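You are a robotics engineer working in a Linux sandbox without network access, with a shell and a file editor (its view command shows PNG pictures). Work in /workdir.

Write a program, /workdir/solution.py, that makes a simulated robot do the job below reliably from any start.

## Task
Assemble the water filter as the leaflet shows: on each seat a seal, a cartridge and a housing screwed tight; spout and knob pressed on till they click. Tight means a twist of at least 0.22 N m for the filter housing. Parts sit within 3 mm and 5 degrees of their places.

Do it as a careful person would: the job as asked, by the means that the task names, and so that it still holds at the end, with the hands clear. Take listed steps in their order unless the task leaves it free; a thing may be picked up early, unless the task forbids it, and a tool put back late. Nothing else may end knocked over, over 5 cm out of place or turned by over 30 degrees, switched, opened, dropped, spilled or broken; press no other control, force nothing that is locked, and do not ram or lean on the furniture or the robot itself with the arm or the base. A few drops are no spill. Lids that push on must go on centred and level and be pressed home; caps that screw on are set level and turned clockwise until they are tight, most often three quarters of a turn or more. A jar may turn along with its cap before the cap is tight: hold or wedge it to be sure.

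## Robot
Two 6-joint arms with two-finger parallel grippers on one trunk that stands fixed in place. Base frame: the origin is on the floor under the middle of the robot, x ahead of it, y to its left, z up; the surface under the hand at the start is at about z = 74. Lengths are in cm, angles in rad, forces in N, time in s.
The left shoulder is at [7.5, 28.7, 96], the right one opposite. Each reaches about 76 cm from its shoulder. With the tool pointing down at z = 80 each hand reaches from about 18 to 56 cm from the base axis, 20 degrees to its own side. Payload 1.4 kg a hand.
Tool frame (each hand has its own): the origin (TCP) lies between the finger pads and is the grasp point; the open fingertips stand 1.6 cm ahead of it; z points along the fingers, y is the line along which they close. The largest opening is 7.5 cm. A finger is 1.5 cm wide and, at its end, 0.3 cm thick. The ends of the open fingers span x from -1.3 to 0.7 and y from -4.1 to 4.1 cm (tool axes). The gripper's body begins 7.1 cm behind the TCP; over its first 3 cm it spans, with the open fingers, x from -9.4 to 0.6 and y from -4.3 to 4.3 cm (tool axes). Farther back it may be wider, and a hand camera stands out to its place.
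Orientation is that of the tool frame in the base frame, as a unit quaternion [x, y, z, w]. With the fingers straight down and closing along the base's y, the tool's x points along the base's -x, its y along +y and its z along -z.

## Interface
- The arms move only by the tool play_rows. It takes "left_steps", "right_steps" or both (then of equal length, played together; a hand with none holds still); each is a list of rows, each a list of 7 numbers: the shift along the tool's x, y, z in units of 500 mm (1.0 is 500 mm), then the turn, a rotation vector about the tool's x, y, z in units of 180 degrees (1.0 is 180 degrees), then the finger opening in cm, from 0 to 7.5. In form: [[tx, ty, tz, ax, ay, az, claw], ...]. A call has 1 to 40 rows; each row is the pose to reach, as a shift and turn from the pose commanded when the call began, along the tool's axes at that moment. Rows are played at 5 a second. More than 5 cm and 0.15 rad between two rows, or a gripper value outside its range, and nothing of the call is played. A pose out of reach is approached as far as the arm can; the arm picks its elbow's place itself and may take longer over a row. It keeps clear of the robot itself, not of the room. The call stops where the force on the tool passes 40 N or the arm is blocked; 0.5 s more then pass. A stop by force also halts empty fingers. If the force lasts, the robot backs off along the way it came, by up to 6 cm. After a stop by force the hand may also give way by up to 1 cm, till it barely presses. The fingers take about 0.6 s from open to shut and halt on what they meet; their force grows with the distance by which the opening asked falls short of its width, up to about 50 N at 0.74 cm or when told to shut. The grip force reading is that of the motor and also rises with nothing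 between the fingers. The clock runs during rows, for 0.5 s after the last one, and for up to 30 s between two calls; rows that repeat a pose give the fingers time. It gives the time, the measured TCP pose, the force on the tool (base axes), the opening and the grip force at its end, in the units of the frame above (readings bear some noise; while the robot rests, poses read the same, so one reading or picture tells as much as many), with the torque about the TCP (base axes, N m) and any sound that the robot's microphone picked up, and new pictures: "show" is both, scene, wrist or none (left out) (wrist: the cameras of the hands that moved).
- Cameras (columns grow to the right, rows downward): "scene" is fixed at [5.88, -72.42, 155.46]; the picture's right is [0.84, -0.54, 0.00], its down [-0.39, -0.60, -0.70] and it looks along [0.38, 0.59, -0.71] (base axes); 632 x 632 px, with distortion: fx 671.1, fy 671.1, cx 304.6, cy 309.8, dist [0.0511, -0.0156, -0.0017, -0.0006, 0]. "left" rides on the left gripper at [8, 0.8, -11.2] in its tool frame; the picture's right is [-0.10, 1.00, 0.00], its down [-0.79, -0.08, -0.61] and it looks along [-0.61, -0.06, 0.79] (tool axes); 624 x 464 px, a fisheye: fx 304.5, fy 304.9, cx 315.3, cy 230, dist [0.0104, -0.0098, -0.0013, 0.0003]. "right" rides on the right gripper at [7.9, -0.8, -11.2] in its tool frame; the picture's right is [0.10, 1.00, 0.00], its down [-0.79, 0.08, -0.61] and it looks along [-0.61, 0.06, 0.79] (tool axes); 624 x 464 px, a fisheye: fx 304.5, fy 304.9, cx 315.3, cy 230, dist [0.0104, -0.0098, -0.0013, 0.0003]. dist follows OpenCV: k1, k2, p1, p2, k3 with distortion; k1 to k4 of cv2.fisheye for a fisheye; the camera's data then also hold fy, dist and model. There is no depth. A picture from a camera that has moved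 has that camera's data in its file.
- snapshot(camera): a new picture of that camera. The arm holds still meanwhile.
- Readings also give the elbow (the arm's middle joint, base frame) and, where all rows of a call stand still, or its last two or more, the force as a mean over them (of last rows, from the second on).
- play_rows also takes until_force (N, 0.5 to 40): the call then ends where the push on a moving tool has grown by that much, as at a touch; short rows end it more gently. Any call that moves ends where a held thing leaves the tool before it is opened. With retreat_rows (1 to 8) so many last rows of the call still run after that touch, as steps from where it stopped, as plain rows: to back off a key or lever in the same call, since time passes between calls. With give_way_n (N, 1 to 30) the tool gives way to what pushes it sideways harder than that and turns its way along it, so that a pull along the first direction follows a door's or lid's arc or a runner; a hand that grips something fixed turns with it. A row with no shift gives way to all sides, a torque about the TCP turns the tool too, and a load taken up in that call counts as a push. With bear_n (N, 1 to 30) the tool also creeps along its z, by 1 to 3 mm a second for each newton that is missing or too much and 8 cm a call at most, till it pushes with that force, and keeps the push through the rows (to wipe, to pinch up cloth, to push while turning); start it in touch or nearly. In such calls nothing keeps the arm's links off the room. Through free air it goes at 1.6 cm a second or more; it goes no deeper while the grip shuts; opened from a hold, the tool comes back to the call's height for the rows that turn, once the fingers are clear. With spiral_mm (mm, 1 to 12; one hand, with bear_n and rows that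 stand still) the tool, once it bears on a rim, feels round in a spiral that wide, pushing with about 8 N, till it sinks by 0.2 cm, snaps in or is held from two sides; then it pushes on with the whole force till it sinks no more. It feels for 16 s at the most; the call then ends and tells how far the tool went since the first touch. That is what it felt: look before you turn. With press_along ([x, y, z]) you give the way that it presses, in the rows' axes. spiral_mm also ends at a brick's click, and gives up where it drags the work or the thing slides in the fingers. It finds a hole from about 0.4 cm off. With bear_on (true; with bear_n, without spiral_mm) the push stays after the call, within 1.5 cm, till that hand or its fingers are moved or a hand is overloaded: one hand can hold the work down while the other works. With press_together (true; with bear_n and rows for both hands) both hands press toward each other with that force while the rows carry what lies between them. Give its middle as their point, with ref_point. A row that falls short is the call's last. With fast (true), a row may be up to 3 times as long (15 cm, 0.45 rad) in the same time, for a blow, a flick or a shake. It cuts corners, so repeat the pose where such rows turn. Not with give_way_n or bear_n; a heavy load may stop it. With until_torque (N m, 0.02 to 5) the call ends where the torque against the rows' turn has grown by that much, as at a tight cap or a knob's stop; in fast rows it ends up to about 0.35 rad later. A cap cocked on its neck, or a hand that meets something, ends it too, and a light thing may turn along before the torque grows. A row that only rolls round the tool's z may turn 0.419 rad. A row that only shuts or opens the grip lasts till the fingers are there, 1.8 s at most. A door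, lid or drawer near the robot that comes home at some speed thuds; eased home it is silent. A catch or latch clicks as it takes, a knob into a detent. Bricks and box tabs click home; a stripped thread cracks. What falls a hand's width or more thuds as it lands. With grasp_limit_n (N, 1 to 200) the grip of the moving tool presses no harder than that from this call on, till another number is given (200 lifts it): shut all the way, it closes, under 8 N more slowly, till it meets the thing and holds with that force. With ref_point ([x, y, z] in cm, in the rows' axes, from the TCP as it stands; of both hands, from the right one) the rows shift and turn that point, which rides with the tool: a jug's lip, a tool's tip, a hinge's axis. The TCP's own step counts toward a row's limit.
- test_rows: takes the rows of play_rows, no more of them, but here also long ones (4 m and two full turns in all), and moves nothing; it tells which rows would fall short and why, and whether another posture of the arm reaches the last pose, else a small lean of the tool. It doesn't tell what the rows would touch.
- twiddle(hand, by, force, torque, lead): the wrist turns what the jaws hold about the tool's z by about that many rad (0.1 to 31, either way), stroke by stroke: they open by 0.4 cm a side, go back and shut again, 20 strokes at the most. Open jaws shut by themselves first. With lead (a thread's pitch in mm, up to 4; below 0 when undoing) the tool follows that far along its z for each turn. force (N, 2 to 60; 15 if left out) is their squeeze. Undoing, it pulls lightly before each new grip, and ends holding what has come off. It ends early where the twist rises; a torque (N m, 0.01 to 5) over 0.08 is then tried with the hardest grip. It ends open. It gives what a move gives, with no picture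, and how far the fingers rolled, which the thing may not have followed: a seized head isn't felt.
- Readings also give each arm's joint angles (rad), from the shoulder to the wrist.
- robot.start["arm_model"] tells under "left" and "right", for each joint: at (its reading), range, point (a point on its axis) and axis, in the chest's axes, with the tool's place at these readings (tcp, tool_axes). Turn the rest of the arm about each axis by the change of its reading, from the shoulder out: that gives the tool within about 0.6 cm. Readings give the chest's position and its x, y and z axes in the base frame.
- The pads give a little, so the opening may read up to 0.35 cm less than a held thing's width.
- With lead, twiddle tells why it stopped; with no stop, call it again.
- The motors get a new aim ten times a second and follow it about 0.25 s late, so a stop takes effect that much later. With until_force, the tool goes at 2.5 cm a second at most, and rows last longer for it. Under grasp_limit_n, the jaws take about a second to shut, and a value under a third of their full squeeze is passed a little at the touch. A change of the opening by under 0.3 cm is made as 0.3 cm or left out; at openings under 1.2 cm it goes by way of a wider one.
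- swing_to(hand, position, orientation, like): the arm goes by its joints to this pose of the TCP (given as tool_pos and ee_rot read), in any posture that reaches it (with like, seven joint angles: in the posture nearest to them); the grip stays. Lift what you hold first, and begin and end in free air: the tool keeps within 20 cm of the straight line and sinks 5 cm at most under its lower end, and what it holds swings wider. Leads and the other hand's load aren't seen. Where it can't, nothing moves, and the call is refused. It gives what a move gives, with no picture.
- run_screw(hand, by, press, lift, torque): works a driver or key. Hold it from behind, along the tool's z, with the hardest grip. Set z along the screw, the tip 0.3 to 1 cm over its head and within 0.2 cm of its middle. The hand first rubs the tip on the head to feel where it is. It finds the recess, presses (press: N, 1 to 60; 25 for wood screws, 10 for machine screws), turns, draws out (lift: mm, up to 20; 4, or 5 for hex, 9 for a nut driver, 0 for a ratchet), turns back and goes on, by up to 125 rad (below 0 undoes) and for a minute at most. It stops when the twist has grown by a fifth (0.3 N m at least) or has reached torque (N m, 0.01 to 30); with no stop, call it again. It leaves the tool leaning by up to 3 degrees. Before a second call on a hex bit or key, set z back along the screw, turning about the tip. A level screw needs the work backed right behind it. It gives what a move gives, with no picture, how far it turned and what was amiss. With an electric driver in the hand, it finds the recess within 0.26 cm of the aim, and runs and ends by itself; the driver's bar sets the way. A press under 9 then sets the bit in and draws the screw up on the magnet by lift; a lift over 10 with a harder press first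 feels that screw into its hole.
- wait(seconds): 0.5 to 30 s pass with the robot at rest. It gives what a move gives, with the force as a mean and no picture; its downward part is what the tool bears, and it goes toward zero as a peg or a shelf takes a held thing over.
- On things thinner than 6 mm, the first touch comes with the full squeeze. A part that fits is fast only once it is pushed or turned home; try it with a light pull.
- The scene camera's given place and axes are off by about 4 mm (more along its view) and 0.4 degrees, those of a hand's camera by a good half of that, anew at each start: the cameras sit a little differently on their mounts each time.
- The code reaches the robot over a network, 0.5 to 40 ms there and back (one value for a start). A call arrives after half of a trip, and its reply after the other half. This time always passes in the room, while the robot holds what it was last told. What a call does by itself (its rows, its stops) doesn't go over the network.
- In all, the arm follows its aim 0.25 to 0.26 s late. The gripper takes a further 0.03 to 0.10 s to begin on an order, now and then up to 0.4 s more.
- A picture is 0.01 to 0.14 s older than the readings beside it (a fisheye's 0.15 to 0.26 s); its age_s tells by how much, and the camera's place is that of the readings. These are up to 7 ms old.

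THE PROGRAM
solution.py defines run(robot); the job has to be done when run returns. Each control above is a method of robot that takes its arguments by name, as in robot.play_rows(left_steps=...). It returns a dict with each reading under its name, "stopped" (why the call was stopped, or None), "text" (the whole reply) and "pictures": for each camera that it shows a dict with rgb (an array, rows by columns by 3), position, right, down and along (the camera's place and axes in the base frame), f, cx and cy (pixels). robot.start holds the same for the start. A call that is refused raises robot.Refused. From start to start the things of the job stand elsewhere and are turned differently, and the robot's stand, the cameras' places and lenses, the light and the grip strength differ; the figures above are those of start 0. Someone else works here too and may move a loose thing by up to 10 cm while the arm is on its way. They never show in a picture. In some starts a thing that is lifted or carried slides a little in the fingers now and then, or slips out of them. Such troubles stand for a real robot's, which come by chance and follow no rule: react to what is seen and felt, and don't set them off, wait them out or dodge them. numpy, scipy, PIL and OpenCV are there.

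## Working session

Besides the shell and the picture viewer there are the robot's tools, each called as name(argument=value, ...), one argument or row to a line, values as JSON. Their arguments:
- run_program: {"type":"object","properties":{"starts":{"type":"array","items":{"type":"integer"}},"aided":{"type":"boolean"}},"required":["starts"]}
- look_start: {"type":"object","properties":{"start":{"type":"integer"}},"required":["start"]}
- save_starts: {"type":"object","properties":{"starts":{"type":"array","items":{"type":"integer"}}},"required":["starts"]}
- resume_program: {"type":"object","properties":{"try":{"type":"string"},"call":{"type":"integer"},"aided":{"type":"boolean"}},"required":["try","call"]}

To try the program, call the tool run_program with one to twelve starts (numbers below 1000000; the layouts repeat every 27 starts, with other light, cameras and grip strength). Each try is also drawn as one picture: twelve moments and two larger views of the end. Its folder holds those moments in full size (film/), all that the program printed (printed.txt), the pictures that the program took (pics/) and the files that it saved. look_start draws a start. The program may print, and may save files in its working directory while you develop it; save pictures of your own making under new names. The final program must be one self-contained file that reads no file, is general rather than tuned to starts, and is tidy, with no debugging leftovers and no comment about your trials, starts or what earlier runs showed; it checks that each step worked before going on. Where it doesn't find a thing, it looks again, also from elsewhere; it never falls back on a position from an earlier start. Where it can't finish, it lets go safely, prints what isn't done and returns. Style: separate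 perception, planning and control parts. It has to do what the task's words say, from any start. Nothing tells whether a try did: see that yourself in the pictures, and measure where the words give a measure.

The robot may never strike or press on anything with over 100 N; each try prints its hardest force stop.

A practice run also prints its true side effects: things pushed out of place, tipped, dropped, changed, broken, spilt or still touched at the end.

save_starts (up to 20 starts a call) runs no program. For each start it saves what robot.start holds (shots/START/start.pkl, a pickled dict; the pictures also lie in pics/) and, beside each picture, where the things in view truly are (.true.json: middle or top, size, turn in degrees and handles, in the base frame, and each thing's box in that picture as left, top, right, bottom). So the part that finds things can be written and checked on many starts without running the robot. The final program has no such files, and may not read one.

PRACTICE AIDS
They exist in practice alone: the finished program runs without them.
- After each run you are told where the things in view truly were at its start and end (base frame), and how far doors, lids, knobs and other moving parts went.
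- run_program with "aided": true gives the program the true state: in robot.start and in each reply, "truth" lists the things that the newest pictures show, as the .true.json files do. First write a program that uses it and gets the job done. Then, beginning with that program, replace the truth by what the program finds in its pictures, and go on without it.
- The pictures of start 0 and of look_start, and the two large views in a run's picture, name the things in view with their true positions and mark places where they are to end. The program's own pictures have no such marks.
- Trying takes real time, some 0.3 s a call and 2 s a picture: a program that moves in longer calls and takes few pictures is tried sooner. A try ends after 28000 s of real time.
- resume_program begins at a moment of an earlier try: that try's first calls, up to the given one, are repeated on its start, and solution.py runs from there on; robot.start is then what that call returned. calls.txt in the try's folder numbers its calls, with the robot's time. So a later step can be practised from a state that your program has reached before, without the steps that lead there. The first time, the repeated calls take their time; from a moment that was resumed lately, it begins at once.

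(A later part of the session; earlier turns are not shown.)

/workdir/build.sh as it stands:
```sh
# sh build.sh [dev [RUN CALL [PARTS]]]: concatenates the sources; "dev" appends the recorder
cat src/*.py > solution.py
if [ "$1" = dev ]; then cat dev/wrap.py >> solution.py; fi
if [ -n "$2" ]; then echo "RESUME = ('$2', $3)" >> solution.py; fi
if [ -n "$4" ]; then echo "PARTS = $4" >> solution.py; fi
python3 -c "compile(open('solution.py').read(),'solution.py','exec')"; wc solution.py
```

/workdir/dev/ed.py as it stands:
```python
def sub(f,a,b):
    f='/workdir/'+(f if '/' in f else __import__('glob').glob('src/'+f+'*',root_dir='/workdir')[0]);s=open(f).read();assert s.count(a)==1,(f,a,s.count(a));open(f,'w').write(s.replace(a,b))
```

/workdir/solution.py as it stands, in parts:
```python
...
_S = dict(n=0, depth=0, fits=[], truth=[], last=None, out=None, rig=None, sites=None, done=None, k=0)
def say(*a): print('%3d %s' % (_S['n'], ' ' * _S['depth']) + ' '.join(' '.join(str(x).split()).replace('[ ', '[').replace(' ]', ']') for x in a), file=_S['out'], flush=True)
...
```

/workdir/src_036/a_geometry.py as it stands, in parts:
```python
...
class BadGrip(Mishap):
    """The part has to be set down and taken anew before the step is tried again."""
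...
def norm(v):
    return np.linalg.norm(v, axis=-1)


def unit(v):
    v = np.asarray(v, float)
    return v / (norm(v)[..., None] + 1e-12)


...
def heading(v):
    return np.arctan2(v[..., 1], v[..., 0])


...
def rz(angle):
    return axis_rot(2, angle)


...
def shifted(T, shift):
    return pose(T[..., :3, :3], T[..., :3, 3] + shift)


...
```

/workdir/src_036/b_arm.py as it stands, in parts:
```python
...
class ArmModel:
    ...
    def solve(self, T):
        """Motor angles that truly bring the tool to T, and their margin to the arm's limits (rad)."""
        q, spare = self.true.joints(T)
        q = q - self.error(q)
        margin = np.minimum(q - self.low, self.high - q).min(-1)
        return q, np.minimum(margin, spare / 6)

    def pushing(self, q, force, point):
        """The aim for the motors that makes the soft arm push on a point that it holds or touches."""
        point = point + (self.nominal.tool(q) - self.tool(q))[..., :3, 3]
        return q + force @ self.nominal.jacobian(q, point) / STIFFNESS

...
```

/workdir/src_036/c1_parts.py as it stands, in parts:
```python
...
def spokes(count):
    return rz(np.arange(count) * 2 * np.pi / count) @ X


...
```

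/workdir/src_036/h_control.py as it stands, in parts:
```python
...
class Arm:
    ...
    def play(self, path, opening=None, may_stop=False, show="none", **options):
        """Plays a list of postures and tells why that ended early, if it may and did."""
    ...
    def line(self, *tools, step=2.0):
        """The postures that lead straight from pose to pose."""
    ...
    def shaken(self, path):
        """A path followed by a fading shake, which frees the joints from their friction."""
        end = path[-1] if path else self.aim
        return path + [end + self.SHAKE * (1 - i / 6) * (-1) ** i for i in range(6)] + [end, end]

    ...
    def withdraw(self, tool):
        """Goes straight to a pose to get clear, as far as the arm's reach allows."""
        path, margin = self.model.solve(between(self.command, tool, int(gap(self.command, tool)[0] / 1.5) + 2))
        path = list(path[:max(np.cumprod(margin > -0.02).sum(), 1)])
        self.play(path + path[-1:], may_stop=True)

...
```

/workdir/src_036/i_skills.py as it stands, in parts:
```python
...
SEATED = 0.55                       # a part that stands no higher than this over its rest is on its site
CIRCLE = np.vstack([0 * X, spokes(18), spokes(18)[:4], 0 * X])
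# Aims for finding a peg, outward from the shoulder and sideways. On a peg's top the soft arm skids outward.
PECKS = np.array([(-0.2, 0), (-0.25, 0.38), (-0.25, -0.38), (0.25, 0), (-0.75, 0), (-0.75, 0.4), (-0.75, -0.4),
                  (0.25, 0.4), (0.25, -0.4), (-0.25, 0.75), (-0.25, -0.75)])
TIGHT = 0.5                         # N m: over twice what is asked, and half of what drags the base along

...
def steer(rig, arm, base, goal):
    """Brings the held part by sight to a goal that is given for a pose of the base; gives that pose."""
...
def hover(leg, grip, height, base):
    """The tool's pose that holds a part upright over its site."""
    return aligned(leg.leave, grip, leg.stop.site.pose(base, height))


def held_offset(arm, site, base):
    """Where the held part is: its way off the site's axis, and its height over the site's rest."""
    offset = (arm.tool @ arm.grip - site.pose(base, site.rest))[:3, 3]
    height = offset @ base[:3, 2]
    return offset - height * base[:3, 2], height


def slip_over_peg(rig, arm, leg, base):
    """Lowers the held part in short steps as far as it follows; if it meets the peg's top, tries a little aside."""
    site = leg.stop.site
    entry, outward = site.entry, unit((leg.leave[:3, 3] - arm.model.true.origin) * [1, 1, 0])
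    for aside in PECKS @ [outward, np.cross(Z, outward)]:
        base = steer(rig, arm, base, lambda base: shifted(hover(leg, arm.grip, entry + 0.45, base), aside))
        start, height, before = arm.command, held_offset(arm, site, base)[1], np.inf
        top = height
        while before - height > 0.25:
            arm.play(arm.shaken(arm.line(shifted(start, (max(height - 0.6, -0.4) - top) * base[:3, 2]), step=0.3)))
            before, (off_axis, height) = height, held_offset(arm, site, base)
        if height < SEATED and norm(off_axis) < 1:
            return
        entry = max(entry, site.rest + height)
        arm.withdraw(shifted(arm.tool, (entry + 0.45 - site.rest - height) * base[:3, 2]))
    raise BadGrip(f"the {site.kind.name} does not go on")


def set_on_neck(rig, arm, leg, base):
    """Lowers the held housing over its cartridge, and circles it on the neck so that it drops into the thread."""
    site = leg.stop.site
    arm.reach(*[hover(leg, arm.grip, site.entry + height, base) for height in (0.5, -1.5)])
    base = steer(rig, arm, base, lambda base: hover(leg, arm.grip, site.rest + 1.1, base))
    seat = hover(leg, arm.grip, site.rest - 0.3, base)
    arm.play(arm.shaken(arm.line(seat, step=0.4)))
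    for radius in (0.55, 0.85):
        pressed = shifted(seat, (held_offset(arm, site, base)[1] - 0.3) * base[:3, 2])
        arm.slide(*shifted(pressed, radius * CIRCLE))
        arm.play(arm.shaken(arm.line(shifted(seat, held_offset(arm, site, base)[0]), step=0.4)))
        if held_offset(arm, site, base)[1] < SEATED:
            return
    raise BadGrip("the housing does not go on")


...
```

```bash
cd /workdir; cat src/h_control.py; cat src/j_task.py
```

```text
# ======================================================================================
# Control: the motions of one arm
# ======================================================================================

class Arm:
    """Moves an arm by its joint angles. Poses are true ones, as far as the arm's model knows them."""

    SHAKE = 2.2 * DEAD_BAND * [1, 1, -1, 1, 1, 1]

    def __init__(self, robot, side):
        self.robot, self.side, self.reading = robot, side, robot.start
        self.model = ArmModel(robot.start, side)
        self.aim, self.opening = self.joints, WIDEST
        self.load, self.grip = None, None       # the thing in the hand, and its pose in the tool's frame
        self.held_width, self.open_width = None, None
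        self.clicks = 0

    @property
    def joints(self):
        return self.model.motor_state(self.reading)

    @property
    def tool(self):
        return self.model.tool(self.joints)

    @property
    def command(self):
        return self.model.tool(self.aim)

    @property
    def holds(self):
        return abs(self.reading[self.side + "_opening"] - self.held_width) < 0.3

    @property
    def twist(self):
        """The torque about the upright with which the work resists a clockwise turn (N m)."""
        return self.reading[self.side + "_ft_torque"][2]

    @property
    def load_balls(self):
        if self.load is None:
            return NO_LOAD
        return np.c_[apply(self.grip, self.load.kind.balls[:, :3]), self.load.kind.balls[:, 3]]

    @property
    def grasp(self):
        return grasps([(inv(self.grip), self.held_width, self.open_width, 0.0)])

    def play(self, path, opening=None, may_stop=False, show="none", **options):
        """Plays a list of postures and tells why that ended early, if it may and did."""
        self.opening = self.opening if opening is None else float(opening)
        for first in range(0, len(path), 40):
            part = np.array(path[first:first + 40])
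            moves = inv(self.model.nominal.tool(self.aim)) @ self.model.nominal.tool(part)
            rows = np.c_[moves[:, :3, 3] / 50, rotvec(moves[:, :3, :3]) / np.pi, np.full(len(part), self.opening)]
            try:
                self.reading = self.robot.play_rows(**{self.side + "_steps": rows.tolist()}, **options,
                                                    show=show if first + 40 >= len(path) else "none")
            except self.robot.Refused as refusal:
                raise Mishap(f"a move was refused: {refusal}") from None
            self.clicks += any(sound in str(self.reading.get("heard")) for sound in ("snap", "click"))
            stop = self.reading["stopped"] or ("out of reach" if "out of reach" in self.reading["text"] else None)
            self.aim = self.joints if stop else part[-1]
            if stop and not may_stop:
                raise Mishap(f"the {self.side} arm stopped: {stop}")
            if stop:
                return stop
        return None

    def line(self, *tools, step=2.0):
        """The postures that lead straight from pose to pose."""
        poses = []
        for a, b in itertools.pairwise((self.command,) + tools):
            distance, angle = gap(a, b)
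            poses += list(between(a, b, int(max(distance / step, angle / 0.1)) + 1))
        path, margin = self.model.solve(np.array(poses))
        if margin.min() < min(self.model.solve(self.command)[1], 0) - 0.02:
            raise Mishap(f"a pose is beyond the {self.side} arm's reach")
        return list(path)

    def shaken(self, path):
        """A path followed by a fading shake, which frees the joints from their friction."""
        end = path[-1] if path else self.aim
        return path + [end + self.SHAKE * (1 - i / 6) * (-1) ** i for i in range(6)] + [end, end]

    def settle(self, path, **options):
        """Comes to rest in free air, exactly at the end of a path."""
        self.play(self.shaken(path), **options)
        self.aim = self.joints

    def reach(self, *tools, step=1.2, **options):
        """Goes straight through poses and makes sure that nothing kept the hand from the last."""
        self.play(self.shaken(self.line(*tools, step=step)), **options)
        if gap(self.tool, tools[-1])[0] > 0.9:
            raise Mishap(f"something is in the way of the {self.side} hand")
        self.aim = self.joints

    def slide(self, *tools, step=0.4):
        """Goes through poses in light touch with something; a tremble keeps the joints from sticking."""
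        path = self.line(*tools, step=step)
        self.play([q + 0.6 * self.SHAKE * (-1) ** i for i, q in enumerate(path)] + path[-1:] * 2)

    def shut(self, width, squeeze):
        """Grips something of a known width."""
        self.held_width, self.open_width = width, self.opening
        self.play([self.aim] * 2, 0, grasp_limit_n=squeeze)
        if not self.holds:
            raise Mishap(f"the {self.side} hand missed its grip")

    def release(self):
        """Takes the strain off what is gripped and opens the fingers."""
        if abs(self.joints - self.aim).max() > 1.5 * DEG:
            self.play(paced(self.model, [self.aim, self.joints]), may_stop=True)
        self.play([self.aim] * 2, self.open_width, may_stop=True)
        self.load = None

    def withdraw(self, tool):
        """Goes straight to a pose to get clear, as far as the arm's reach allows."""
        path, margin = self.model.solve(between(self.command, tool, int(gap(self.command, tool)[0] / 1.5) + 2))
        path = list(path[:max(np.cumprod(margin > -0.02).sum(), 1)])
        self.play(path + path[-1:], may_stop=True)

    def press(self, force, point):
        """Builds up a force on a point and takes it back at once."""
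        ends = [self.aim, self.model.pushing(self.joints, force, point)]
        ramp = paced(self.model, ends, 1.8, 0.06)
        if len(ramp) > 19:
            ramp = paced(self.model, ends, 3.5, 0.12)
        self.play(ramp + ramp[::-1] + [self.joints], may_stop=True)


# ======================================================================================
# Control: travelling and looking
# ======================================================================================

class Rig:
    """The two arms and the cameras. One arm works at a time, while the other waits at its side."""

    def __init__(self, robot):
        self.robot, self.world = robot, World()
        self.arms = {side: Arm(robot, side) for side in SIDES}
        self.models = {side: arm.model for side, arm in self.arms.items()}
        self.eyes = Eyes(robot.start, self.models)

    @property
    def busy(self):
        """The arm that moved last."""
        return max(self.arms.values(), key=lambda arm: arm.reading["time"])

    def mate(self, arm):
        return next(other for other in self.arms.values() if other is not arm)

    def obstacles(self, arm):
        mate = self.mate(arm)
        return self.world.solids(arm.load) + arm_solids(mate.model, mate.joints)

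    def route(self, arm, tool):
        goal, margin = arm.model.solve(tool)
        if margin < -0.02:
            raise Mishap(f"a pose is beyond the {arm.side} arm's reach")
        opening = arm.held_width if arm.load else arm.opening
        return paced(arm.model, plan_transit(arm.model, arm.aim, goal, opening, arm.load_balls, self.obstacles(arm)))

    def park(self, arm):
        if gap(arm.tool, parking(arm.side))[0] > 3:
            arm.play(self.route(arm, parking(arm.side)))

    def travel(self, arm, tool, opening=None):
        """Takes a hand to a pose, sets its fingers there and gives its camera's view."""
        self.park(self.mate(arm))
        path = self.route(arm, tool)
        if opening is not None and opening != arm.opening:
            arm.play(path)
            path = []
        arm.settle(path, opening=opening, show="wrist")
        return self.look(arm)

    def look(self, arm):
        """The view in an arm's latest picture. A part in the hand is measured in it, and masked."""
        view = self.eyes.view(arm.side, arm.reading["pictures"][arm.side], arm.reading)
        if arm.load:
            if not arm.holds:
                raise Mishap(f"the {arm.load.kind.name} has slipped from the hand")
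            arm.grip = fit_held(self.world, view, arm.load, arm.grip)
            arm.load.pose = view.tool @ arm.grip
            view.cover([solid.surface(0.15) for solid in arm.load.solids])
        return view

    def views(self, arm, target, subject=None, like=None, opening=None, distance=12.0):
        """Views of a point from up to three places, with the arm near the tool pose `like`."""
        self.park(self.mate(arm))
        posture = arm.aim if like is None else arm.model.solve(like)[0]
        screens = [solid for thing in self.world.all(LOOSE, FITTED) if thing not in (subject, self.world.base)
                   for solid in thing.solids]
        eyes = []
        for _ in range(3):
            price, tool = plan_view(arm.model, target, distance, posture, self.obstacles(arm), screens,
                                    arm.load_balls, eyes)
            if not np.isfinite(price):
                raise Mishap(f"the {arm.side} hand finds no place to look from")
            view = self.travel(arm, tool, opening)
            eyes.append(view.eye)
            yield view

    def tour(self, shift=(0, 0, 0)):
        """Views of the whole table from both hands and, last, from the scene camera."""
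        views = []
        for arm in self.arms.values():
            views += [self.travel(arm, tool, WIDEST) for tool in survey_poses(arm.model, shift)]
        self.park(self.busy)
        picture = self.robot.snapshot(camera="scene")["pictures"]["scene"]
        return views + [self.eyes.view("scene", picture, self.busy.reading)]

    def survey(self):
        """Finds the filter base, calibrates the arms on it and charts the table."""
        start = self.robot.start
        views = [self.eyes.view(side, start["pictures"][side], start) for side in SIDES]
        for shift in SURVEY_SHIFTS:
            *more, scene = self.tour(shift)
            views += more
            if sight := first_sight(self.models, views, scene):
                break
        else:
            raise Mishap("the filter base was not found")
        self.world.place_base(calibrate(list(self.models.values()), *sight))
        aim_scene(scene, self.world.base.pose)
        for view in views:
            view.camera = self.models[view.side].camera(view.joints)
        chart = chart_of(self.world, views + [scene])
        complete(self.world, chart)
        map_table(self.world, chart)

    def sweeps(self, places):
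        """Sets of views: round each of some places, then over the whole table."""
        for place in places:
            with contextlib.suppress(Mishap):
                yield list(self.views(self.arms[SIDES[int(place[1] < 0)]], place, opening=WIDEST, distance=20))
        for shift in SURVEY_SHIFTS[::-1]:
            views = self.tour(shift)
            aim_scene(views[-1], self.world.base.pose, self.world.blockers(self.world.base))
            yield views

    def search(self, kind):
        """Looks for things of a kind, with empty hands, till one is found."""
        world, known = self.world, len(self.world.all(LOOSE, kind=kind))
        for views in self.sweeps([thing.centre for thing in world.all(LOST, kind=kind)]):
            complete(world, chart_of(world, views))
            if len(world.all(LOOSE, kind=kind)) > known:
                return


# ======================================================================================
# The task
# ======================================================================================

ATTEMPTS = 7
FINISHES = {SEAL: settle_seal, HOUSING: screw_tight, KNOB: press_home, SPOUT: press_home}


def choose_leg(rig, site):
    """The best way to bring a loose part of the right kind to a site. One that lies on the site goes first."""
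    world = rig.world
    for searched in (False, True):
        things = world.all(LOOSE, kind=site.kind)
        things = [thing for thing in things if site.bears(world.base.pose, thing)] or things
        legs = [plan_leg(world, rig.models, thing, site) for thing in things]
        legs = legs if any(legs) else [plan_rescue(world, rig.models, thing) for thing in things]
        if any(legs):
            return min(filter(None, legs), key=lambda leg: leg.price)
        if not searched:
            for thing in things:        # it may not lie as it seemed to
                thing.state = LOST
            rig.search(site.kind)
    raise Mishap(f"no {site.kind.name} was found within reach")


def choose_rescue(rig):
    """The best way to take up any part that is hemmed in, or None."""
    things = [thing for thing in rig.world.all(LOOSE) if thing.kind.grasps and hemmed_in(rig.world, rig.models, thing)]
    legs = [plan_rescue(rig.world, rig.models, thing) for thing in things]
    return min(filter(None, legs), key=lambda leg: leg.price, default=None)


def fetch(rig, choose):
    """Takes a chosen part in hand, after checking from above that all is still in its place."""
    leg = choose()
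    for _ in range(4):
        if leg is None:
            return
        arm, place = rig.arms[leg.side], leg.thing.centre
        views = rig.views(arm, place, leg.thing, backed(leg.take), leg.opening)
        view = next(views)
        changed = review(rig.world, view)
        if leg.thing.kind is SPOUT:
            views = [view, *views]
            triangulate(rig.world, views)
            view, changed = views[-1], True
        if changed:
            leg = choose()
        if leg and leg.side == arm.side and leg.opening == arm.opening and norm(leg.thing.centre - place) < 4:
            return pick_up(rig, leg, view)
    raise Mishap("things do not stay in their places")


def deliver(rig, arm, site, direct):
    """Takes the held part to its site, or to a place on the table where it can be taken in a better way."""
    world, thing = rig.world, arm.load
    for _ in range(4):
        leg = site and plan_leg(world, rig.models, thing, site, arm.side, arm.grasp, direct)
        leg = leg or plan_rest(world, rig.models, arm.side, thing, arm.grasp)
        grip, goal = arm.grip, leg.leave @ arm.grip
        for view in rig.views(arm, goal[:3, 3], like=leg.leave):
            changed = review(world, view)
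            base = sight_base(world, view) if leg.stop.site else world.base.pose
            if base is not None:
                break
        else:
            raise Mishap("the filter base is not in sight")
        distance, angle = gap(grip, arm.grip)
        if not changed and distance < 0.6 and angle < 8 * DEG:
            leg.leave = goal @ inv(arm.grip)
            return put_on(rig, arm, leg, base) if leg.stop.site else set_down(rig, arm, leg)
    raise Mishap("things do not stay in their places")


def holder(rig):
    """The arm that holds a part, if any. A part that has slipped out is noted as lost."""
    for arm in rig.arms.values():
        if arm.load and arm.holds:
            return arm
        if arm.load:
            arm.load.pose = arm.tool @ arm.grip
            arm.load.pose[2, 3], arm.load.state = TABLE, LOST
            arm.load = None
    return None


def fit(rig, site):
    """Fits one part and tells whether that worked."""
    failures = 0
    for attempt in range(ATTEMPTS):
        try:
            for _ in range(4):
                if site.thing is None:
                    if not holder(rig):
                        fetch(rig, partial(choose_leg, rig, site))
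                        failures = 0
                    deliver(rig, holder(rig), site, direct=failures < 2)
            if site.thing is None:
                raise Mishap(f"the {site.kind.name} finds no way to its site")
            FINISHES.get(site.kind, confirm_seated)(rig, rig.busy, site)
            return True
        except Mishap as mishap:
            print(f"{site.name}, attempt {attempt + 1}: {mishap}")
            failures += 2 if isinstance(mishap, BadGrip) else 1
    return False


def empty_hands(rig):
    for _ in range(3):
        try:
            if arm := holder(rig):
                deliver(rig, arm, None, direct=False)
        except Mishap as mishap:
            print(f"setting a part aside: {mishap}")


def bring_forward(rig):
    """Lays those parts out in the open that could not be taken well when their turn comes."""
    for _ in range(ATTEMPTS):
        try:
            fetch(rig, partial(choose_rescue, rig))
            if not holder(rig):
                return
        except Mishap as mishap:
            print(f"bringing a part forward: {mishap}")
        empty_hands(rig)


def farthest_first(world, sites):
    """Sites in such an order that no part is carried over those that have been fitted."""
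    places = [thing.centre for thing in world.all(LOOSE) if any(thing.kind is site.kind for site in sites)]
    source = np.mean(places, 0) if places else world.base.centre
    return sorted(sites, key=lambda site: -norm(site.pose(world.base.pose, 0)[:3, 3] - source))


def assemble(rig, sites, done):
    """Follows the leaflet. The middle housing goes first, while there is room to turn it."""
    seals, cartridges, housings = sites[:3], sites[3:6], sites[6:9]
    bring_forward(rig)
    for step in (seals, cartridges, housings[1:2], housings[::2], sites[9:10], sites[10:]):
        for site in farthest_first(rig.world, step):
            inside = [other for other in seals + cartridges if site in housings and (other.spot == site.spot).all()]
            if done.issuperset(inside) and fit(rig, site):
                done.add(site)
            empty_hands(rig)


def run(robot):
    rig, sites, done = Rig(robot), [Site(*row) for row in SITES], set()
    try:
        rig.survey()
        assemble(rig, sites, done)
        for arm in rig.arms.values():
            rig.park(arm)
    except Mishap as mishap:
        print(f"stopped: {mishap}")
    missing = [site.name for site in sites if site not in done]
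    print("Not done: " + ", ".join(missing) if missing else "The water filter is assembled.")
```

```bash
cd /workdir; grep TRIAL runs/037_start108/out.txt | cut -c1-330
```

```text
371  TRIAL 0 (1.2, 0.12, 0.6) OK 52s [0.32 0.71]5.67 r5.61 [0.34 0.81]5.68 r5.68 [0.25 1.02]5.71 r5.67 [0.02 0.96]5.72 r4.27 [0.06 -0.4]4.20
385  TRIAL 0 (2.2, 0.12, 0.6) OK 54s [0.2 0.8]5.67 r5.56 [0.25 0.88]5.70 r5.59 [0.18 1.07]5.73 r5.67 [0.32 0.89]5.76 r4.20 [-0.04 -0.03]4.16
396  TRIAL 0 (1.6, 0.12, 1.0) OK 36s [0.29 0.75]5.66 r5.64 [0.35 0.82]5.72 r4.48 [0.02 -0.05]4.41 r4.32 [0.22 -0.05]4.39
411  TRIAL 1 (1.2, 0.12, 0.6) FAIL 51s [-0.1 0.58]5.72 r5.70 [-0.1 0.81]5.69 r5.71 [-0.25 0.93]5.70 r4.78 [0.17 0.01]4.45 r4.32 [0.14 0.01]4.44
426  TRIAL 1 (2.2, 0.12, 0.6) OK 57s [-0.12 0.74]5.66 r5.57 [-0.3 0.58]5.68 r5.57 [-0.33 0.5]5.65 r5.56 [-0.49 0.61]5.69 r4.74 [0.22 -0.24]4.31
438  TRIAL 1 (1.6, 0.12, 1.0) OK 39s [-0.14 0.7]5.67 r5.59 [-0.19 0.7]5.66 r5.57 [-0.31 0.63]5.65 r4.88 [0.11 -0.09]4.26
452  TRIAL 2 (1.2, 0.12, 0.6) FAIL 52s [-0.34 0.29]5.65 r5.60 [-0.58 0.76]5.66 r5.63 [-0.72 0.5]5.68 r5.61 [-0.93 0.48]5.71 r5.59 [0. -0.12]5.35
467  TRIAL 2 (2.2, 0.12, 0.6) OK 57s [-0.35 0.35]5.65 r5.57 [-0.42 0.58]5.65 r5.55 [-0.53 0.62]5.65 r5.57 [-0.54 0.56]5.66 r4.87 [0.11 -0.1]4.34
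478  TRIAL 2 (1.6, 0.12, 1.0) OK 26s [-0.42 0.12]5.70 r5.62 [-0.4 0.19]5.65 r5.21 [0.12 -0.12]4.24
486  TRIAL 3 (1.2, 0.12, 0.6) OK 16s [0.11 -0.1]4.27
498  TRIAL 3 (2.2, 0.12, 0.6) OK 40s [0.06 0.01]5.65 r5.60 [-0.25 0.19]5.65 r5.58 [-0.13 0.15]5.68 r4.94 [0.15 -0.15]4.28
509  TRIAL 3 (1.6, 0.12, 1.0) OK 37s [-0.16 -0.09]5.68 r5.63 [-0.33 0.23]5.66 r5.56 [0.05 0.01]5.50 r4.83 [0.11 -0.16]4.38
517  TRIAL 4 (1.2, 0.12, 0.6) OK 13s [0.26 -0.13]4.26
524  TRIAL 4 (2.2, 0.12, 0.6) OK 13s [0.33 -0.11]4.30
531  TRIAL 4 (1.6, 0.12, 1.0) OK 13s [0.32 -0.11]4.24
537  TRIAL 5 (1.2, 0.12, 0.6) OK 12s [0.24 0.29]5.67 r5.06 [0.24 -0.09]4.31
544  TRIAL 5 (2.2, 0.12, 0.6) OK 15s [0.46 0.41]5.61 r4.97 [0.21 -0.12]4.36
552  TRIAL 5 (1.6, 0.12, 1.0) OK 15s [0.55 0.43]5.65 r4.98 [0.21 -0.1]4.25
```

```bash
cd /workdir; cat > /tmp/e1.py <<'EOF'
exec(open('/workdir/dev/ed.py').read())
s=open('/workdir/src/i_skills.py').read()
a=s.index('# Aims for finding a peg'); b=s.index('TIGHT = 0.5')
s=s[:a]+'RUBS = (0.25, 0.45, 0.65, 0.9)      # radii of the circles that feel for a peg\n'+s[b:]
a=s.index('def slip_over_peg'); b=s.index('def set_on_neck')
s=s[:a]+'''def lower(arm, site, base):
    """Lowers the held part in short steps as far as it follows; tells whether it is down on its peg."""
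    start, (off_axis, top) = arm.tool, held_offset(arm, site, base)
    height, before = top, np.inf
    while before - height > 0.25:
        arm.play(arm.shaken(arm.line(shifted(start, (max(height - 0.6, -0.4) - top) * base[:3, 2]), step=0.3)))
        before, (off_axis, height) = height, held_offset(arm, site, base)
    return height < SEATED + 0.15 and norm(off_axis) < 1


def rub(arm, site, base, radius):
    """Circles the held part round its site's axis, bearing lightly on what lies under it."""
    off_axis = held_offset(arm, site, base)[0]
    ring = radius * spokes(int(radius * 52) + 4) @ rz(heading(off_axis)).T
    way = np.vstack([np.linspace(off_axis, ring[0], 2, endpoint=False), ring, ring[:len(ring) // 5]])
    tools = shifted(arm.tool, way - off_axis)
    path = arm.model.pushing(arm.model.solve(tools)[0], -1.6 * base[:3, 2], (tools @ arm.grip)[:, :3, 3])
    arm.play(arm.trembling(path, 1.0) + [path[-1]])


def slip_over_peg(rig, arm, leg, base):
    """Lowers the held part over its peg; where it meets the peg's top, feels round in widening circles."""
    site = leg.stop.site
    inward = unit((arm.model.true.origin - leg.leave[:3, 3]) * [1, 1, 0])       # a soft arm skids outward
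    for _ in range(2):
        base = steer(rig, arm, base, lambda base: shifted(hover(leg, arm.grip, site.entry + 0.45, base), 0.2 * inward))
        if lower(arm, site, base):
            return
        for radius in RUBS:
            rub(arm, site, base, radius)
            if lower(arm, site, base):
                return
        rise = site.entry + 1.0 - site.rest - held_offset(arm, site, base)[1]
        arm.withdraw(shifted(arm.tool, rise * base[:3, 2]))
    raise BadGrip(f"the {site.kind.name} does not go on")


'''+s[b:]
open('/workdir/src/i_skills.py','w').write(s)
sub('h_','''    def settle(self, path, **options):''','''    def trembling(self, path, strength):
        """A path with a tremble laid over it, which keeps the joints from sticking."""
        return [q + strength * self.SHAKE * (-1) ** i for i, q in enumerate(path)]

    def settle(self, path, **options):''')
sub('h_','''        """Goes through poses in light touch with something; a tremble keeps the joints from sticking."""
        path = self.line(*tools, step=step)
        self.play([q + 0.6 * self.SHAKE * (-1) ** i for i, q in enumerate(path)] + path[-1:] * 2)''','''        """Goes through poses in light touch with something."""
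        path = self.line(*tools, step=step)
        self.play(self.trembling(path, 0.6) + path[-1:] * 2)''')
EOF
python3 /tmp/e1.py; grep -n "def spokes" -A4 src/*; grep -n "def rz" -A5 src/*; grep -n "^SITES" -B2 -A16 src/c2_kinds.py; grep -n "slip_over_peg\|PECKS" dev/wrap.py dev/*.py | head; sh sec.sh 036_start113 340 365 200 | head -40
```

```text
src/c1_parts.py:66:def spokes(count):
src/c1_parts.py-67-    return rz(np.arange(count) * 2 * np.pi / count) @ X
src/c1_parts.py-68-
src/c1_parts.py-69-
src/c1_parts.py-70-def circle(sort, centre, radius, count):
src/a_geometry.py:87:def rz(angle):
src/a_geometry.py-88-    return axis_rot(2, angle)
src/a_geometry.py-89-
src/a_geometry.py-90-
src/a_geometry.py-91-ROUND = rz(np.arange(24) * np.pi / 12)
src/a_geometry.py-92-
203-HOLDER = board("spout holder", holder_outline, 12, [cylinder(0.55, 0, HOLDER_PEG[2], HOLDER_PEG)])
204-INVENTORY = {HOUSING: 3, **dict.fromkeys(CARTRIDGES, 1), KNOB: 1, SEAL: 3, SPOUT: 1, SEAL_REST: 1, HOLDER: 1}
205:SITES = ([(f"seal on seat {n + 1}", SEAL, x * X, NECK_TOP, DECK) for n, x in enumerate(SEATS)]
206-         + [(kind.name, kind, x * X, PEG_TOP, 4.6) for kind, x in zip(CARTRIDGES, SEATS)]
207-         + [(f"housing on seat {n + 1}", HOUSING, x * X, 12.1, 4.3) for n, x in enumerate(SEATS)]
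208-         + [("knob", KNOB, KNOB_STEM, KNOB_STEM[2], 3.85), ("spout", SPOUT, SPOUT_STUB, SPOUT_STUB[2], 3.85)])
209-FURNITURE = [box((-100, 200), (-200, 200), (0, TABLE)), box((-50, 16.5), (-45, 45), (0, 88.5)), cylinder(8, 88, 170),
210-             cylinder(6, 88, 100, [6, 29]), cylinder(6, 88, 100, [6, -29])]
211-
212-LOOSE, LOST, HELD, FITTED = "loose", "lost", "held", "fitted"
213-
214-
215-@dataclass(eq=False)
216-class Thing:
217-    kind: Kind
218-    pose: np.ndarray          # if it is lost, where it was last
219-    state: str = LOOSE
220-    tried: tuple = ()         # the tool's poses in earlier tries to take it
221-
dev/fake.py:24:                    if c.min()<(.3 if 'travel' in who or 'park' in who else -.1): s.hits.append('%d:%s:%.1f'%(s.calls,[x for x in who if x in('travel','park','take_hold','let_go','turn_once','slip_over_peg','set_on_neck','confirm_spout','settle_seal','hook_seal','set_down','pick_up','screw_tight','press_home','fit')][0],c.min()))
dev/x21.py:19:def slip_over_peg(rig, arm, leg, base):
340 turn_once twist 0.04 rest 0 grip 26 lag [0.08 -0.09 0.49] 
343 shut w5.48 of 5.54 
344 turn_once twist -0.01 rest 0 grip 26 lag [0.02 -0.09 -0.03] 
347 shut w5.52 of 5.54 
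348 turn_once twist 0.07 rest 0 grip 26 lag [-0.04 -0.04 -0.33] 
351 shut w5.44 of 5.54 
352 !! stopped in row 14 (right hand): the torque grew by the amount asked; the commanded pose is 
353 turn_once twist 0.55 rest 0 grip 26 lag [0.08 -0.05 0.3] 
353 let_go lag [0.08 -0.05 0.3]
357 sight_base [-0.03 -0.05 0.02] 0.4 1.00/0.54 1.00/0.43 
357 fit_seated [-0.02 -0. 3.56] tilt [-0. -0.] yaw 0 0.90/1.00 0.90/1.00 0.90/1.00 | T [6.1 0. 3.65] tilt 0 yaw -108 
357 ===== knob t1089 cpu40
357 plan_leg left 0.9 [48.99 37.6 74.9] lean51 o4.6 -> site lean52 
360 pick_up t1097
360 follow knob [0.05 0.38 -0.25] 1.00/1.00 
361 follow knob [-0.01 -0.24 0.25] 0.92/1.00 
363 shut w2.68 of 2.68 
364 fit_held [0.03 0.01 0.02] 0.0 0.94/0.65 w2.68 
364 plan_leg left 0.0 [48.92 37.74 78.84] lean51 o4.6 -> site lean51 
365 fit_held [0.01 -0.01 0.01] 0.0 0.67/0.63 w2.68 
365 sight_base [-0.19 -0.28 0.08] 0.2 0.98/0.67 0.98/0.53 held at [10.27 -7.06 12.25] tilt [-44. 19.] | T [9.5 -6.9 11.85] tilt 57 yaw 67 
365 sight_base [-0.19 -0.28 0.08] 0.2 0.98/0.67 0.98/0.53 held at [10.27 -7.06 12.25] tilt [-44. 19.] | T [9.5 -6.9 11.85] tilt 57 yaw 67 
365 put_on t1115
```

```bash
cd /workdir; cat > dev/x22.py <<'EOF'

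# experiment: finding the peg by rubbing, with a wrong idea of the base's place
def slip_over_peg(rig, arm, leg, base):
    site = leg.stop.site; TRIALS = 8
    inward = unit((arm.model.true.origin - leg.leave[:3, 3]) * [1, 1, 0])
    for k in range(TRIALS + 1):
        bias = (k < TRIALS) * 0.5 * np.array([np.cos(k * 2 * np.pi / TRIALS), np.sin(k * 2 * np.pi / TRIALS), 0])
        base = steer(rig, arm, base, lambda base: shifted(hover(leg, arm.grip, site.entry + 0.45, base), bias + 0.2 * inward)); t = _S['last']['time']; log = []
        b = shifted(base, bias)
        for radius in RUBS + (None,):
            ok = lower(arm, site, b); off, h = held_offset(arm, site, base); log.append('%s%.2f' % (off[:2], h + site.rest))
            if ok or radius is None: break
            rub(arm, site, b, radius); off, h = held_offset(arm, site, base); log.append('r%.2f' % (h + site.rest))
        say('TRIAL', k, 'OK' if ok else 'FAIL', '%.0fs' % (_S['last']['time'] - t), *log)
        arm.withdraw(shifted(arm.tool, (site.entry + 1.0 - site.rest - h) * base[:3, 2]))
    raise Enough
EOF
sh build.sh dev 036_start113 357 && cat dev/x22.py >> solution.py; python3 -c "import ast;ast.parse(open('solution.py').read())"; grep -n "=====" runs/036_start118/out.txt runs/036_start108/out.txt runs/036_start120/out.txt | cut -c1-100
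```

```text
  2839  17754 137708 solution.py
runs/036_start118/out.txt:29: 25 ===== seal on seat 3 t91 cpu14
runs/036_start118/out.txt:55: 40 ===== seal on seat 1 t134 cpu15
runs/036_start118/out.txt:84: 63 ===== seal on seat 2 t196 cpu16
runs/036_start118/out.txt:117: 87 ===== orange cartridge t268 cpu18
runs/036_start118/out.txt:151:115 ===== black cartridge t341 cpu20
runs/036_start118/out.txt:171:130 ===== white cartridge t384 cpu21
runs/036_start118/out.txt:190:145 ===== housing on seat 2 t428 cpu22
runs/036_start118/out.txt:240:205 ===== housing on seat 1 t617 cpu24
runs/036_start118/out.txt:291:262 ===== housing on seat 3 t805 cpu26
runs/036_start118/out.txt:341:323 ===== knob t990 cpu27
runs/036_start118/out.txt:398:389 Traceback (most recent call last): File "solution.py", line 2814, 
runs/036_start108/out.txt:16: 12 ===== seal on seat 3 t35 cpu11
runs/036_start108/out.txt:46: 34 ===== seal on seat 2 t101 cpu12
runs/036_start108/out.txt:69: 48 ===== seal on seat 1 t139 cpu13
runs/036_start108/out.txt:93: 64 ===== orange cartridge t184 cpu14
runs/036_start108/out.txt:113: 81 ===== black cartridge t233 cpu15
runs/036_start108/out.txt:146:113 ===== white cartridge t320 cpu17
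runs/036_start108/out.txt:167:128 ===== housing on seat 2 t363 cpu18
runs/036_start108/out.txt:225:190 ===== housing on seat 1 t567 cpu23
runs/036_start108/out.txt:274:253 ===== housing on seat 3 t760 cpu28
runs/036_start108/out.txt:339:327 ===== knob t1002 cpu35
runs/036_start108/out.txt:369:348 ===== spout t1058 cpu36
runs/036_start120/out.txt:16: 12 ===== seal on seat 3 t36 cpu11
runs/036_start120/out.txt:40: 26 ===== seal on seat 2 t84 cpu12
runs/036_start120/out.txt:69: 47 ===== seal on seat 1 t138 cpu14
runs/036_start120/out.txt:91: 61 ===== orange cartridge t177 cpu15
runs/036_start120/out.txt:110: 78 ===== black cartridge t222 cpu16
runs/036_start120/out.txt:137:101 ===== white cartridge t290 cpu17
runs/036_start120/out.txt:157:117 ===== housing on seat 2 t334 cpu18
runs/036_start120/out.txt:201:165 ===== housing on seat 1 t505 cpu21
runs/036_start120/out.txt:270:229 ===== housing on seat 3 t730 cpu26
runs/036_start120/out.txt:330:292 ===== knob t948 cpu31
runs/036_start120/out.txt:360:313 ===== spout t1008 cpu32
```

resume_program(
  try="036_start113",
  call=357,
  aided=true,
)

```text
start 113: the program ran to its end; ended at 1390 s after 90 calls; force stops 0; side effects: wf knob is still touched; picture: runs/038_start113/film.png
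truly, at the start (base frame, cm): water filter base middle [58.0, 1.0, 77.3], turned -90.0 degrees; sealing ring middle [47.0, 6.4, 75.8], turned -89.0 degrees; white sediment cartridge middle [69.4, 21.6, 77.8], turned 72.0 degrees; sealing ring middle [47.1, -2.1, 75.8], turned -89.0 degrees; black carbon cartridge middle [49.7, 24.4, 77.8], turned 63.0 degrees; sealing ring middle [47.3, -10.6, 75.8], turned -89.0 degrees; orange mineral cartridge middle [42.4, 24.0, 77.8], turned 6.0 degrees; filter housing middle [39.6, -28.2, 76.8], turned 153.0 degrees; filter housing middle [54.8, -26.4, 76.8], turned -50.0 degrees; filter housing middle [71.1, -9.4, 76.8], turned -14.0 degrees; swivel spout middle [50.5, -43.4, 75.0], turned -112.0 degrees; tap knob middle [48.4, 37.8, 74.9], turned 26.0 degrees; seal rest middle [47.1, -2.1, 74.8], turned -89.0 degrees; spout holder middle [66.5, -29.0, 75.5], turned -90.0 degrees
truly, at the end (base frame, cm): water filter base middle [58.0, 1.0, 77.3], turned -90.0 degrees; sealing ring middle [58.0, 11.5, 77.8], turned -166.0 degrees; white sediment cartridge middle [58.0, 11.5, 82.8], turned 11.0 degrees; sealing ring middle [58.0, 2.6, 77.8], turned -137.0 degrees; black carbon cartridge middle [57.9, 2.7, 82.8], turned 86.0 degrees; sealing ring middle [57.9, -6.1, 77.8], turned -109.0 degrees; orange mineral cartridge middle [58.0, -6.1, 82.8], turned -58.0 degrees; filter housing middle [58.0, 2.7, 83.1], turned 175.0 degrees; filter housing middle [58.0, -6.1, 83.1], turned 161.0 degrees; filter housing middle [58.0, 11.5, 83.1], turned 101.0 degrees; swivel spout middle [50.5, -43.4, 75.0], turned -112.0 degrees; tap knob middle [54.8, -13.4, 80.5], turned -71.0 degrees; seal rest middle [47.2, -2.1, 74.8], turned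 -89.0 degrees; spout holder middle [66.5, -29.0, 75.5], turned -90.0 degrees; leaflet middle [89.3, 7.6, 87.3], turned -87.0 degrees
```

```bash
cd /workdir; grep TRIAL runs/038_start113/out.txt | cut -c1-330
```

```text
373  TRIAL 0 OK 24s [0.66 -0.14]4.92 r4.81 [0.76 -0.5]4.95 r3.90 [0.08 0.09]3.82
380  TRIAL 1 OK 16s [0.33 0.19]4.93 r4.30 [-0.11 -0.13]3.88
388  TRIAL 2 OK 16s [0.18 0.31]4.92 r4.41 [0.07 0.05]3.90
396  TRIAL 3 OK 18s [-0.23 0.21]4.88 r4.67 [0.01 0.09]3.85
413  TRIAL 4 OK 57s [-0.46 -0.14]4.96 r4.97 [-0.07 -0.43]4.97 r4.92 [0.01 -0.6]4.93 r4.93 [0.18 -0.42]4.98 r4.63 [0.07 0.04]3.93
426  TRIAL 5 FAIL 52s [-0.42 -0.37]4.90 r4.87 [-0.36 -0.66]4.93 r4.87 [-0.27 -0.87]4.92 r4.81 [0.01 -1.11]4.92 r4.86 [0.42 -0.89]4.89
434  TRIAL 6 OK 24s [0.15 -0.41]4.76 r4.74 [0.25 -0.64]4.78 r3.68 [0.05 0.08]3.80
439  TRIAL 7 OK 10s [0.26 -0.21]4.93 r4.26 [-0.04 0.02]4.08
446  TRIAL 8 OK 10s [0.04 0.07]3.73
```

```bash
cd /workdir; sed -i 's/^RUBS = (0.25, 0.45, 0.65, 0.9)      #/RUBS = (0.25, 0.45, 0.65, 0.9, 1.1) #/' src/i_skills.py; sed -i 's/^RUBS = (0.25, 0.45, 0.65, 0.9, 1.1) # /RUBS = (0.25, 0.45, 0.65, 0.9, 1.1)     # /' src/i_skills.py; grep -n RUBS src/i_skills.py; head -40 runs/036_start115/out.txt | cut -c1-220; grep -n "knob" runs/036_start115/out.txt | cut -c1-200 | head -30
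```

```text
9:RUBS = (0.25, 0.45, 0.65, 0.9, 1.1)     # radii of the circles that feel for a peg
136:        for radius in RUBS:
 12 add housing [38.04 -17.59 76.8] | T [37.1 -17.3 76.8] tilt 90 yaw 46 
 12 add housing [51.07 -19.28 76.6] | T [50. -18.9 76.8] tilt 90 yaw 5 
 12 add housing [50.15 -30.82 76.53] | T [49.3 -30.9 76.8] tilt 90 yaw -68 
 12 add white cartridge [73.78 7.81 77.76] | T [72.8 8. 77.8] tilt 0 yaw -124 
 12 add black cartridge [61.08 36.76 77.72] | T [60. 36.8 77.8] tilt 0 yaw 25 
 12 add orange cartridge [34.28 33.84 77.64] | T [33.1 33.8 77.8] tilt 0 yaw 147 
 12 add knob [73.67 17.87 74.75] | T [72.6 18. 74.9] tilt 0 yaw 51 
 12 add seal [37.76 -4.01 75.73] | T [36.8 -4. 75.8] tilt 0 yaw -90 
 12 add seal [37.84 4.49 75.83] | T [36.7 4.5 75.8] tilt 0 yaw -90 
 12 add seal [37.75 12.91 75.69] | T [36.7 13. 75.8] tilt 0 yaw -90 
 12 add spout [64.17 -17.85 75.75] | T [62.9 -17.9 75.8] tilt 86 yaw 152 
 12 add seal rest [37.79 4.44 74.63]  
 12 add spout holder [67.8 -17.28 75.53]  
 12 base [56.81 11.73 74.5] -89.7 [5, 4] lacks []
 12 bring_forward
 12  plan_rescue white cartridge left 1.4 [73.78 7.81 77.76] lean60 o5.4 
 12  plan_rescue knob none 
 14  sight_base [0.1 -0.11 0.] 0.3 0.86/0.47 1.00/0.40 0.86/0.47  
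 14  pick_up t50
 14   follow white cartridge [0.13 -0.01 0.] 0.97/1.00  
 15   follow white cartridge NONE 0.15/1.00 0.24/1.00 | T [73.8 13.7 77.8] tilt 0 yaw -123 
 15   MISHAP the white cartridge is not where it was
 15  plan_rescue knob none 
 15 ===== seal on seat 1 t55 cpu11
 15 plan_leg left 0.0 [37.76 -4.01 75.73] lean9 o1.3 -> site lean12 
 15 plan_leg left 0.0 [37.84 4.49 75.83] lean9 o1.3 -> site lean12 
 15 plan_leg left 0.0 [37.75 12.91 75.69] lean9 o1.3 -> site lean12 
 17 sight_base [0.07 -0.24 0.07] 0.2 0.95/0.53 0.96/0.48  
 17 pick_up t62
 17  follow seal [0.16 -0.07 0.05] 0.98/1.00  
 18  follow seal [-0.03 -0.01 -0.01] 0.99/0.95  
 20  shut w0.51 of 0.47 
 21  fit_held [-0.12 -0.07 0.02] 0.5 0.98/0.69 w0.51 
 21 plan_leg left 0.1 [38.01 12.74 79.67] lean10 o1.3 -> site lean12 
 22 fit_held [0.01 -0.01 -0.04] 0.7 0.98/0.68 w0.51 
 22 sight_base [-0.03 -0.04 -0.14] 0.3 0.87/0.46 1.00/0.43 0.87/0.46 held at [-12.25 -4.74 14.56] tilt [-5. -8.] | T [-12.19 -4.81 14.54] tilt 10 yaw 57 
 22 sight_base [-0.03 -0.04 -0.14] 0.3 0.87/0.46 1.00/0.43 0.87/0.46 held at [-12.25 -4.74 14.56] tilt [-5. -8.] | T [-12.19 -4.81 14.54] tilt 10 yaw 57 
 22 put_on t78
 23  fit_held [-0.02 0.01 0.02] 0.8 0.97/0.69 w0.51 
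 23  fit_held [-0. 0. 0.01] 0.0 0.98/0.68 w0.51 
7: 12 add knob [73.67 17.87 74.75] | T [72.6 18. 74.9] tilt 0 yaw 51 
17: 12  plan_rescue knob none 
23: 15  plan_rescue knob none 
354:336 ===== knob t1028 cpu36
356:336 plan_rescue knob none 
357:336 search knob
358:340  add knob [73.72 18.03 74.78] | T [72.6 18. 74.9] tilt 0 yaw 51 
360:340 plan_rescue knob none 
361:340 MISHAP no knob was found within reach
363:340 plan_rescue knob none 
364:340 search knob
365:343  add knob [73.84 17.74 74.73] | T [72.6 18. 74.9] tilt 0 yaw 51 
367:343 plan_rescue knob none 
368:343 MISHAP no knob was found within reach
370:343 plan_rescue knob none 
371:343 search knob
372:346  add knob [74. 18.18 74.73] | T [72.6 18. 74.9] tilt 0 yaw 51 
374:346 plan_rescue knob none 
375:346 MISHAP no knob was found within reach
377:346 plan_rescue knob none 
378:346 search knob
379:349  add knob [73.87 17.77 74.73] | T [72.6 18. 74.9] tilt 0 yaw 51 
381:349 plan_rescue knob none 
382:349 MISHAP no knob was found within reach
384:349 plan_rescue knob none 
385:349 search knob
386:352  add knob [74.1 17.98 74.71] | T [72.6 18. 74.9] tilt 0 yaw 51 
388:352 plan_rescue knob none 
389:352 MISHAP no knob was found within reach
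391:352 plan_rescue knob none 
```

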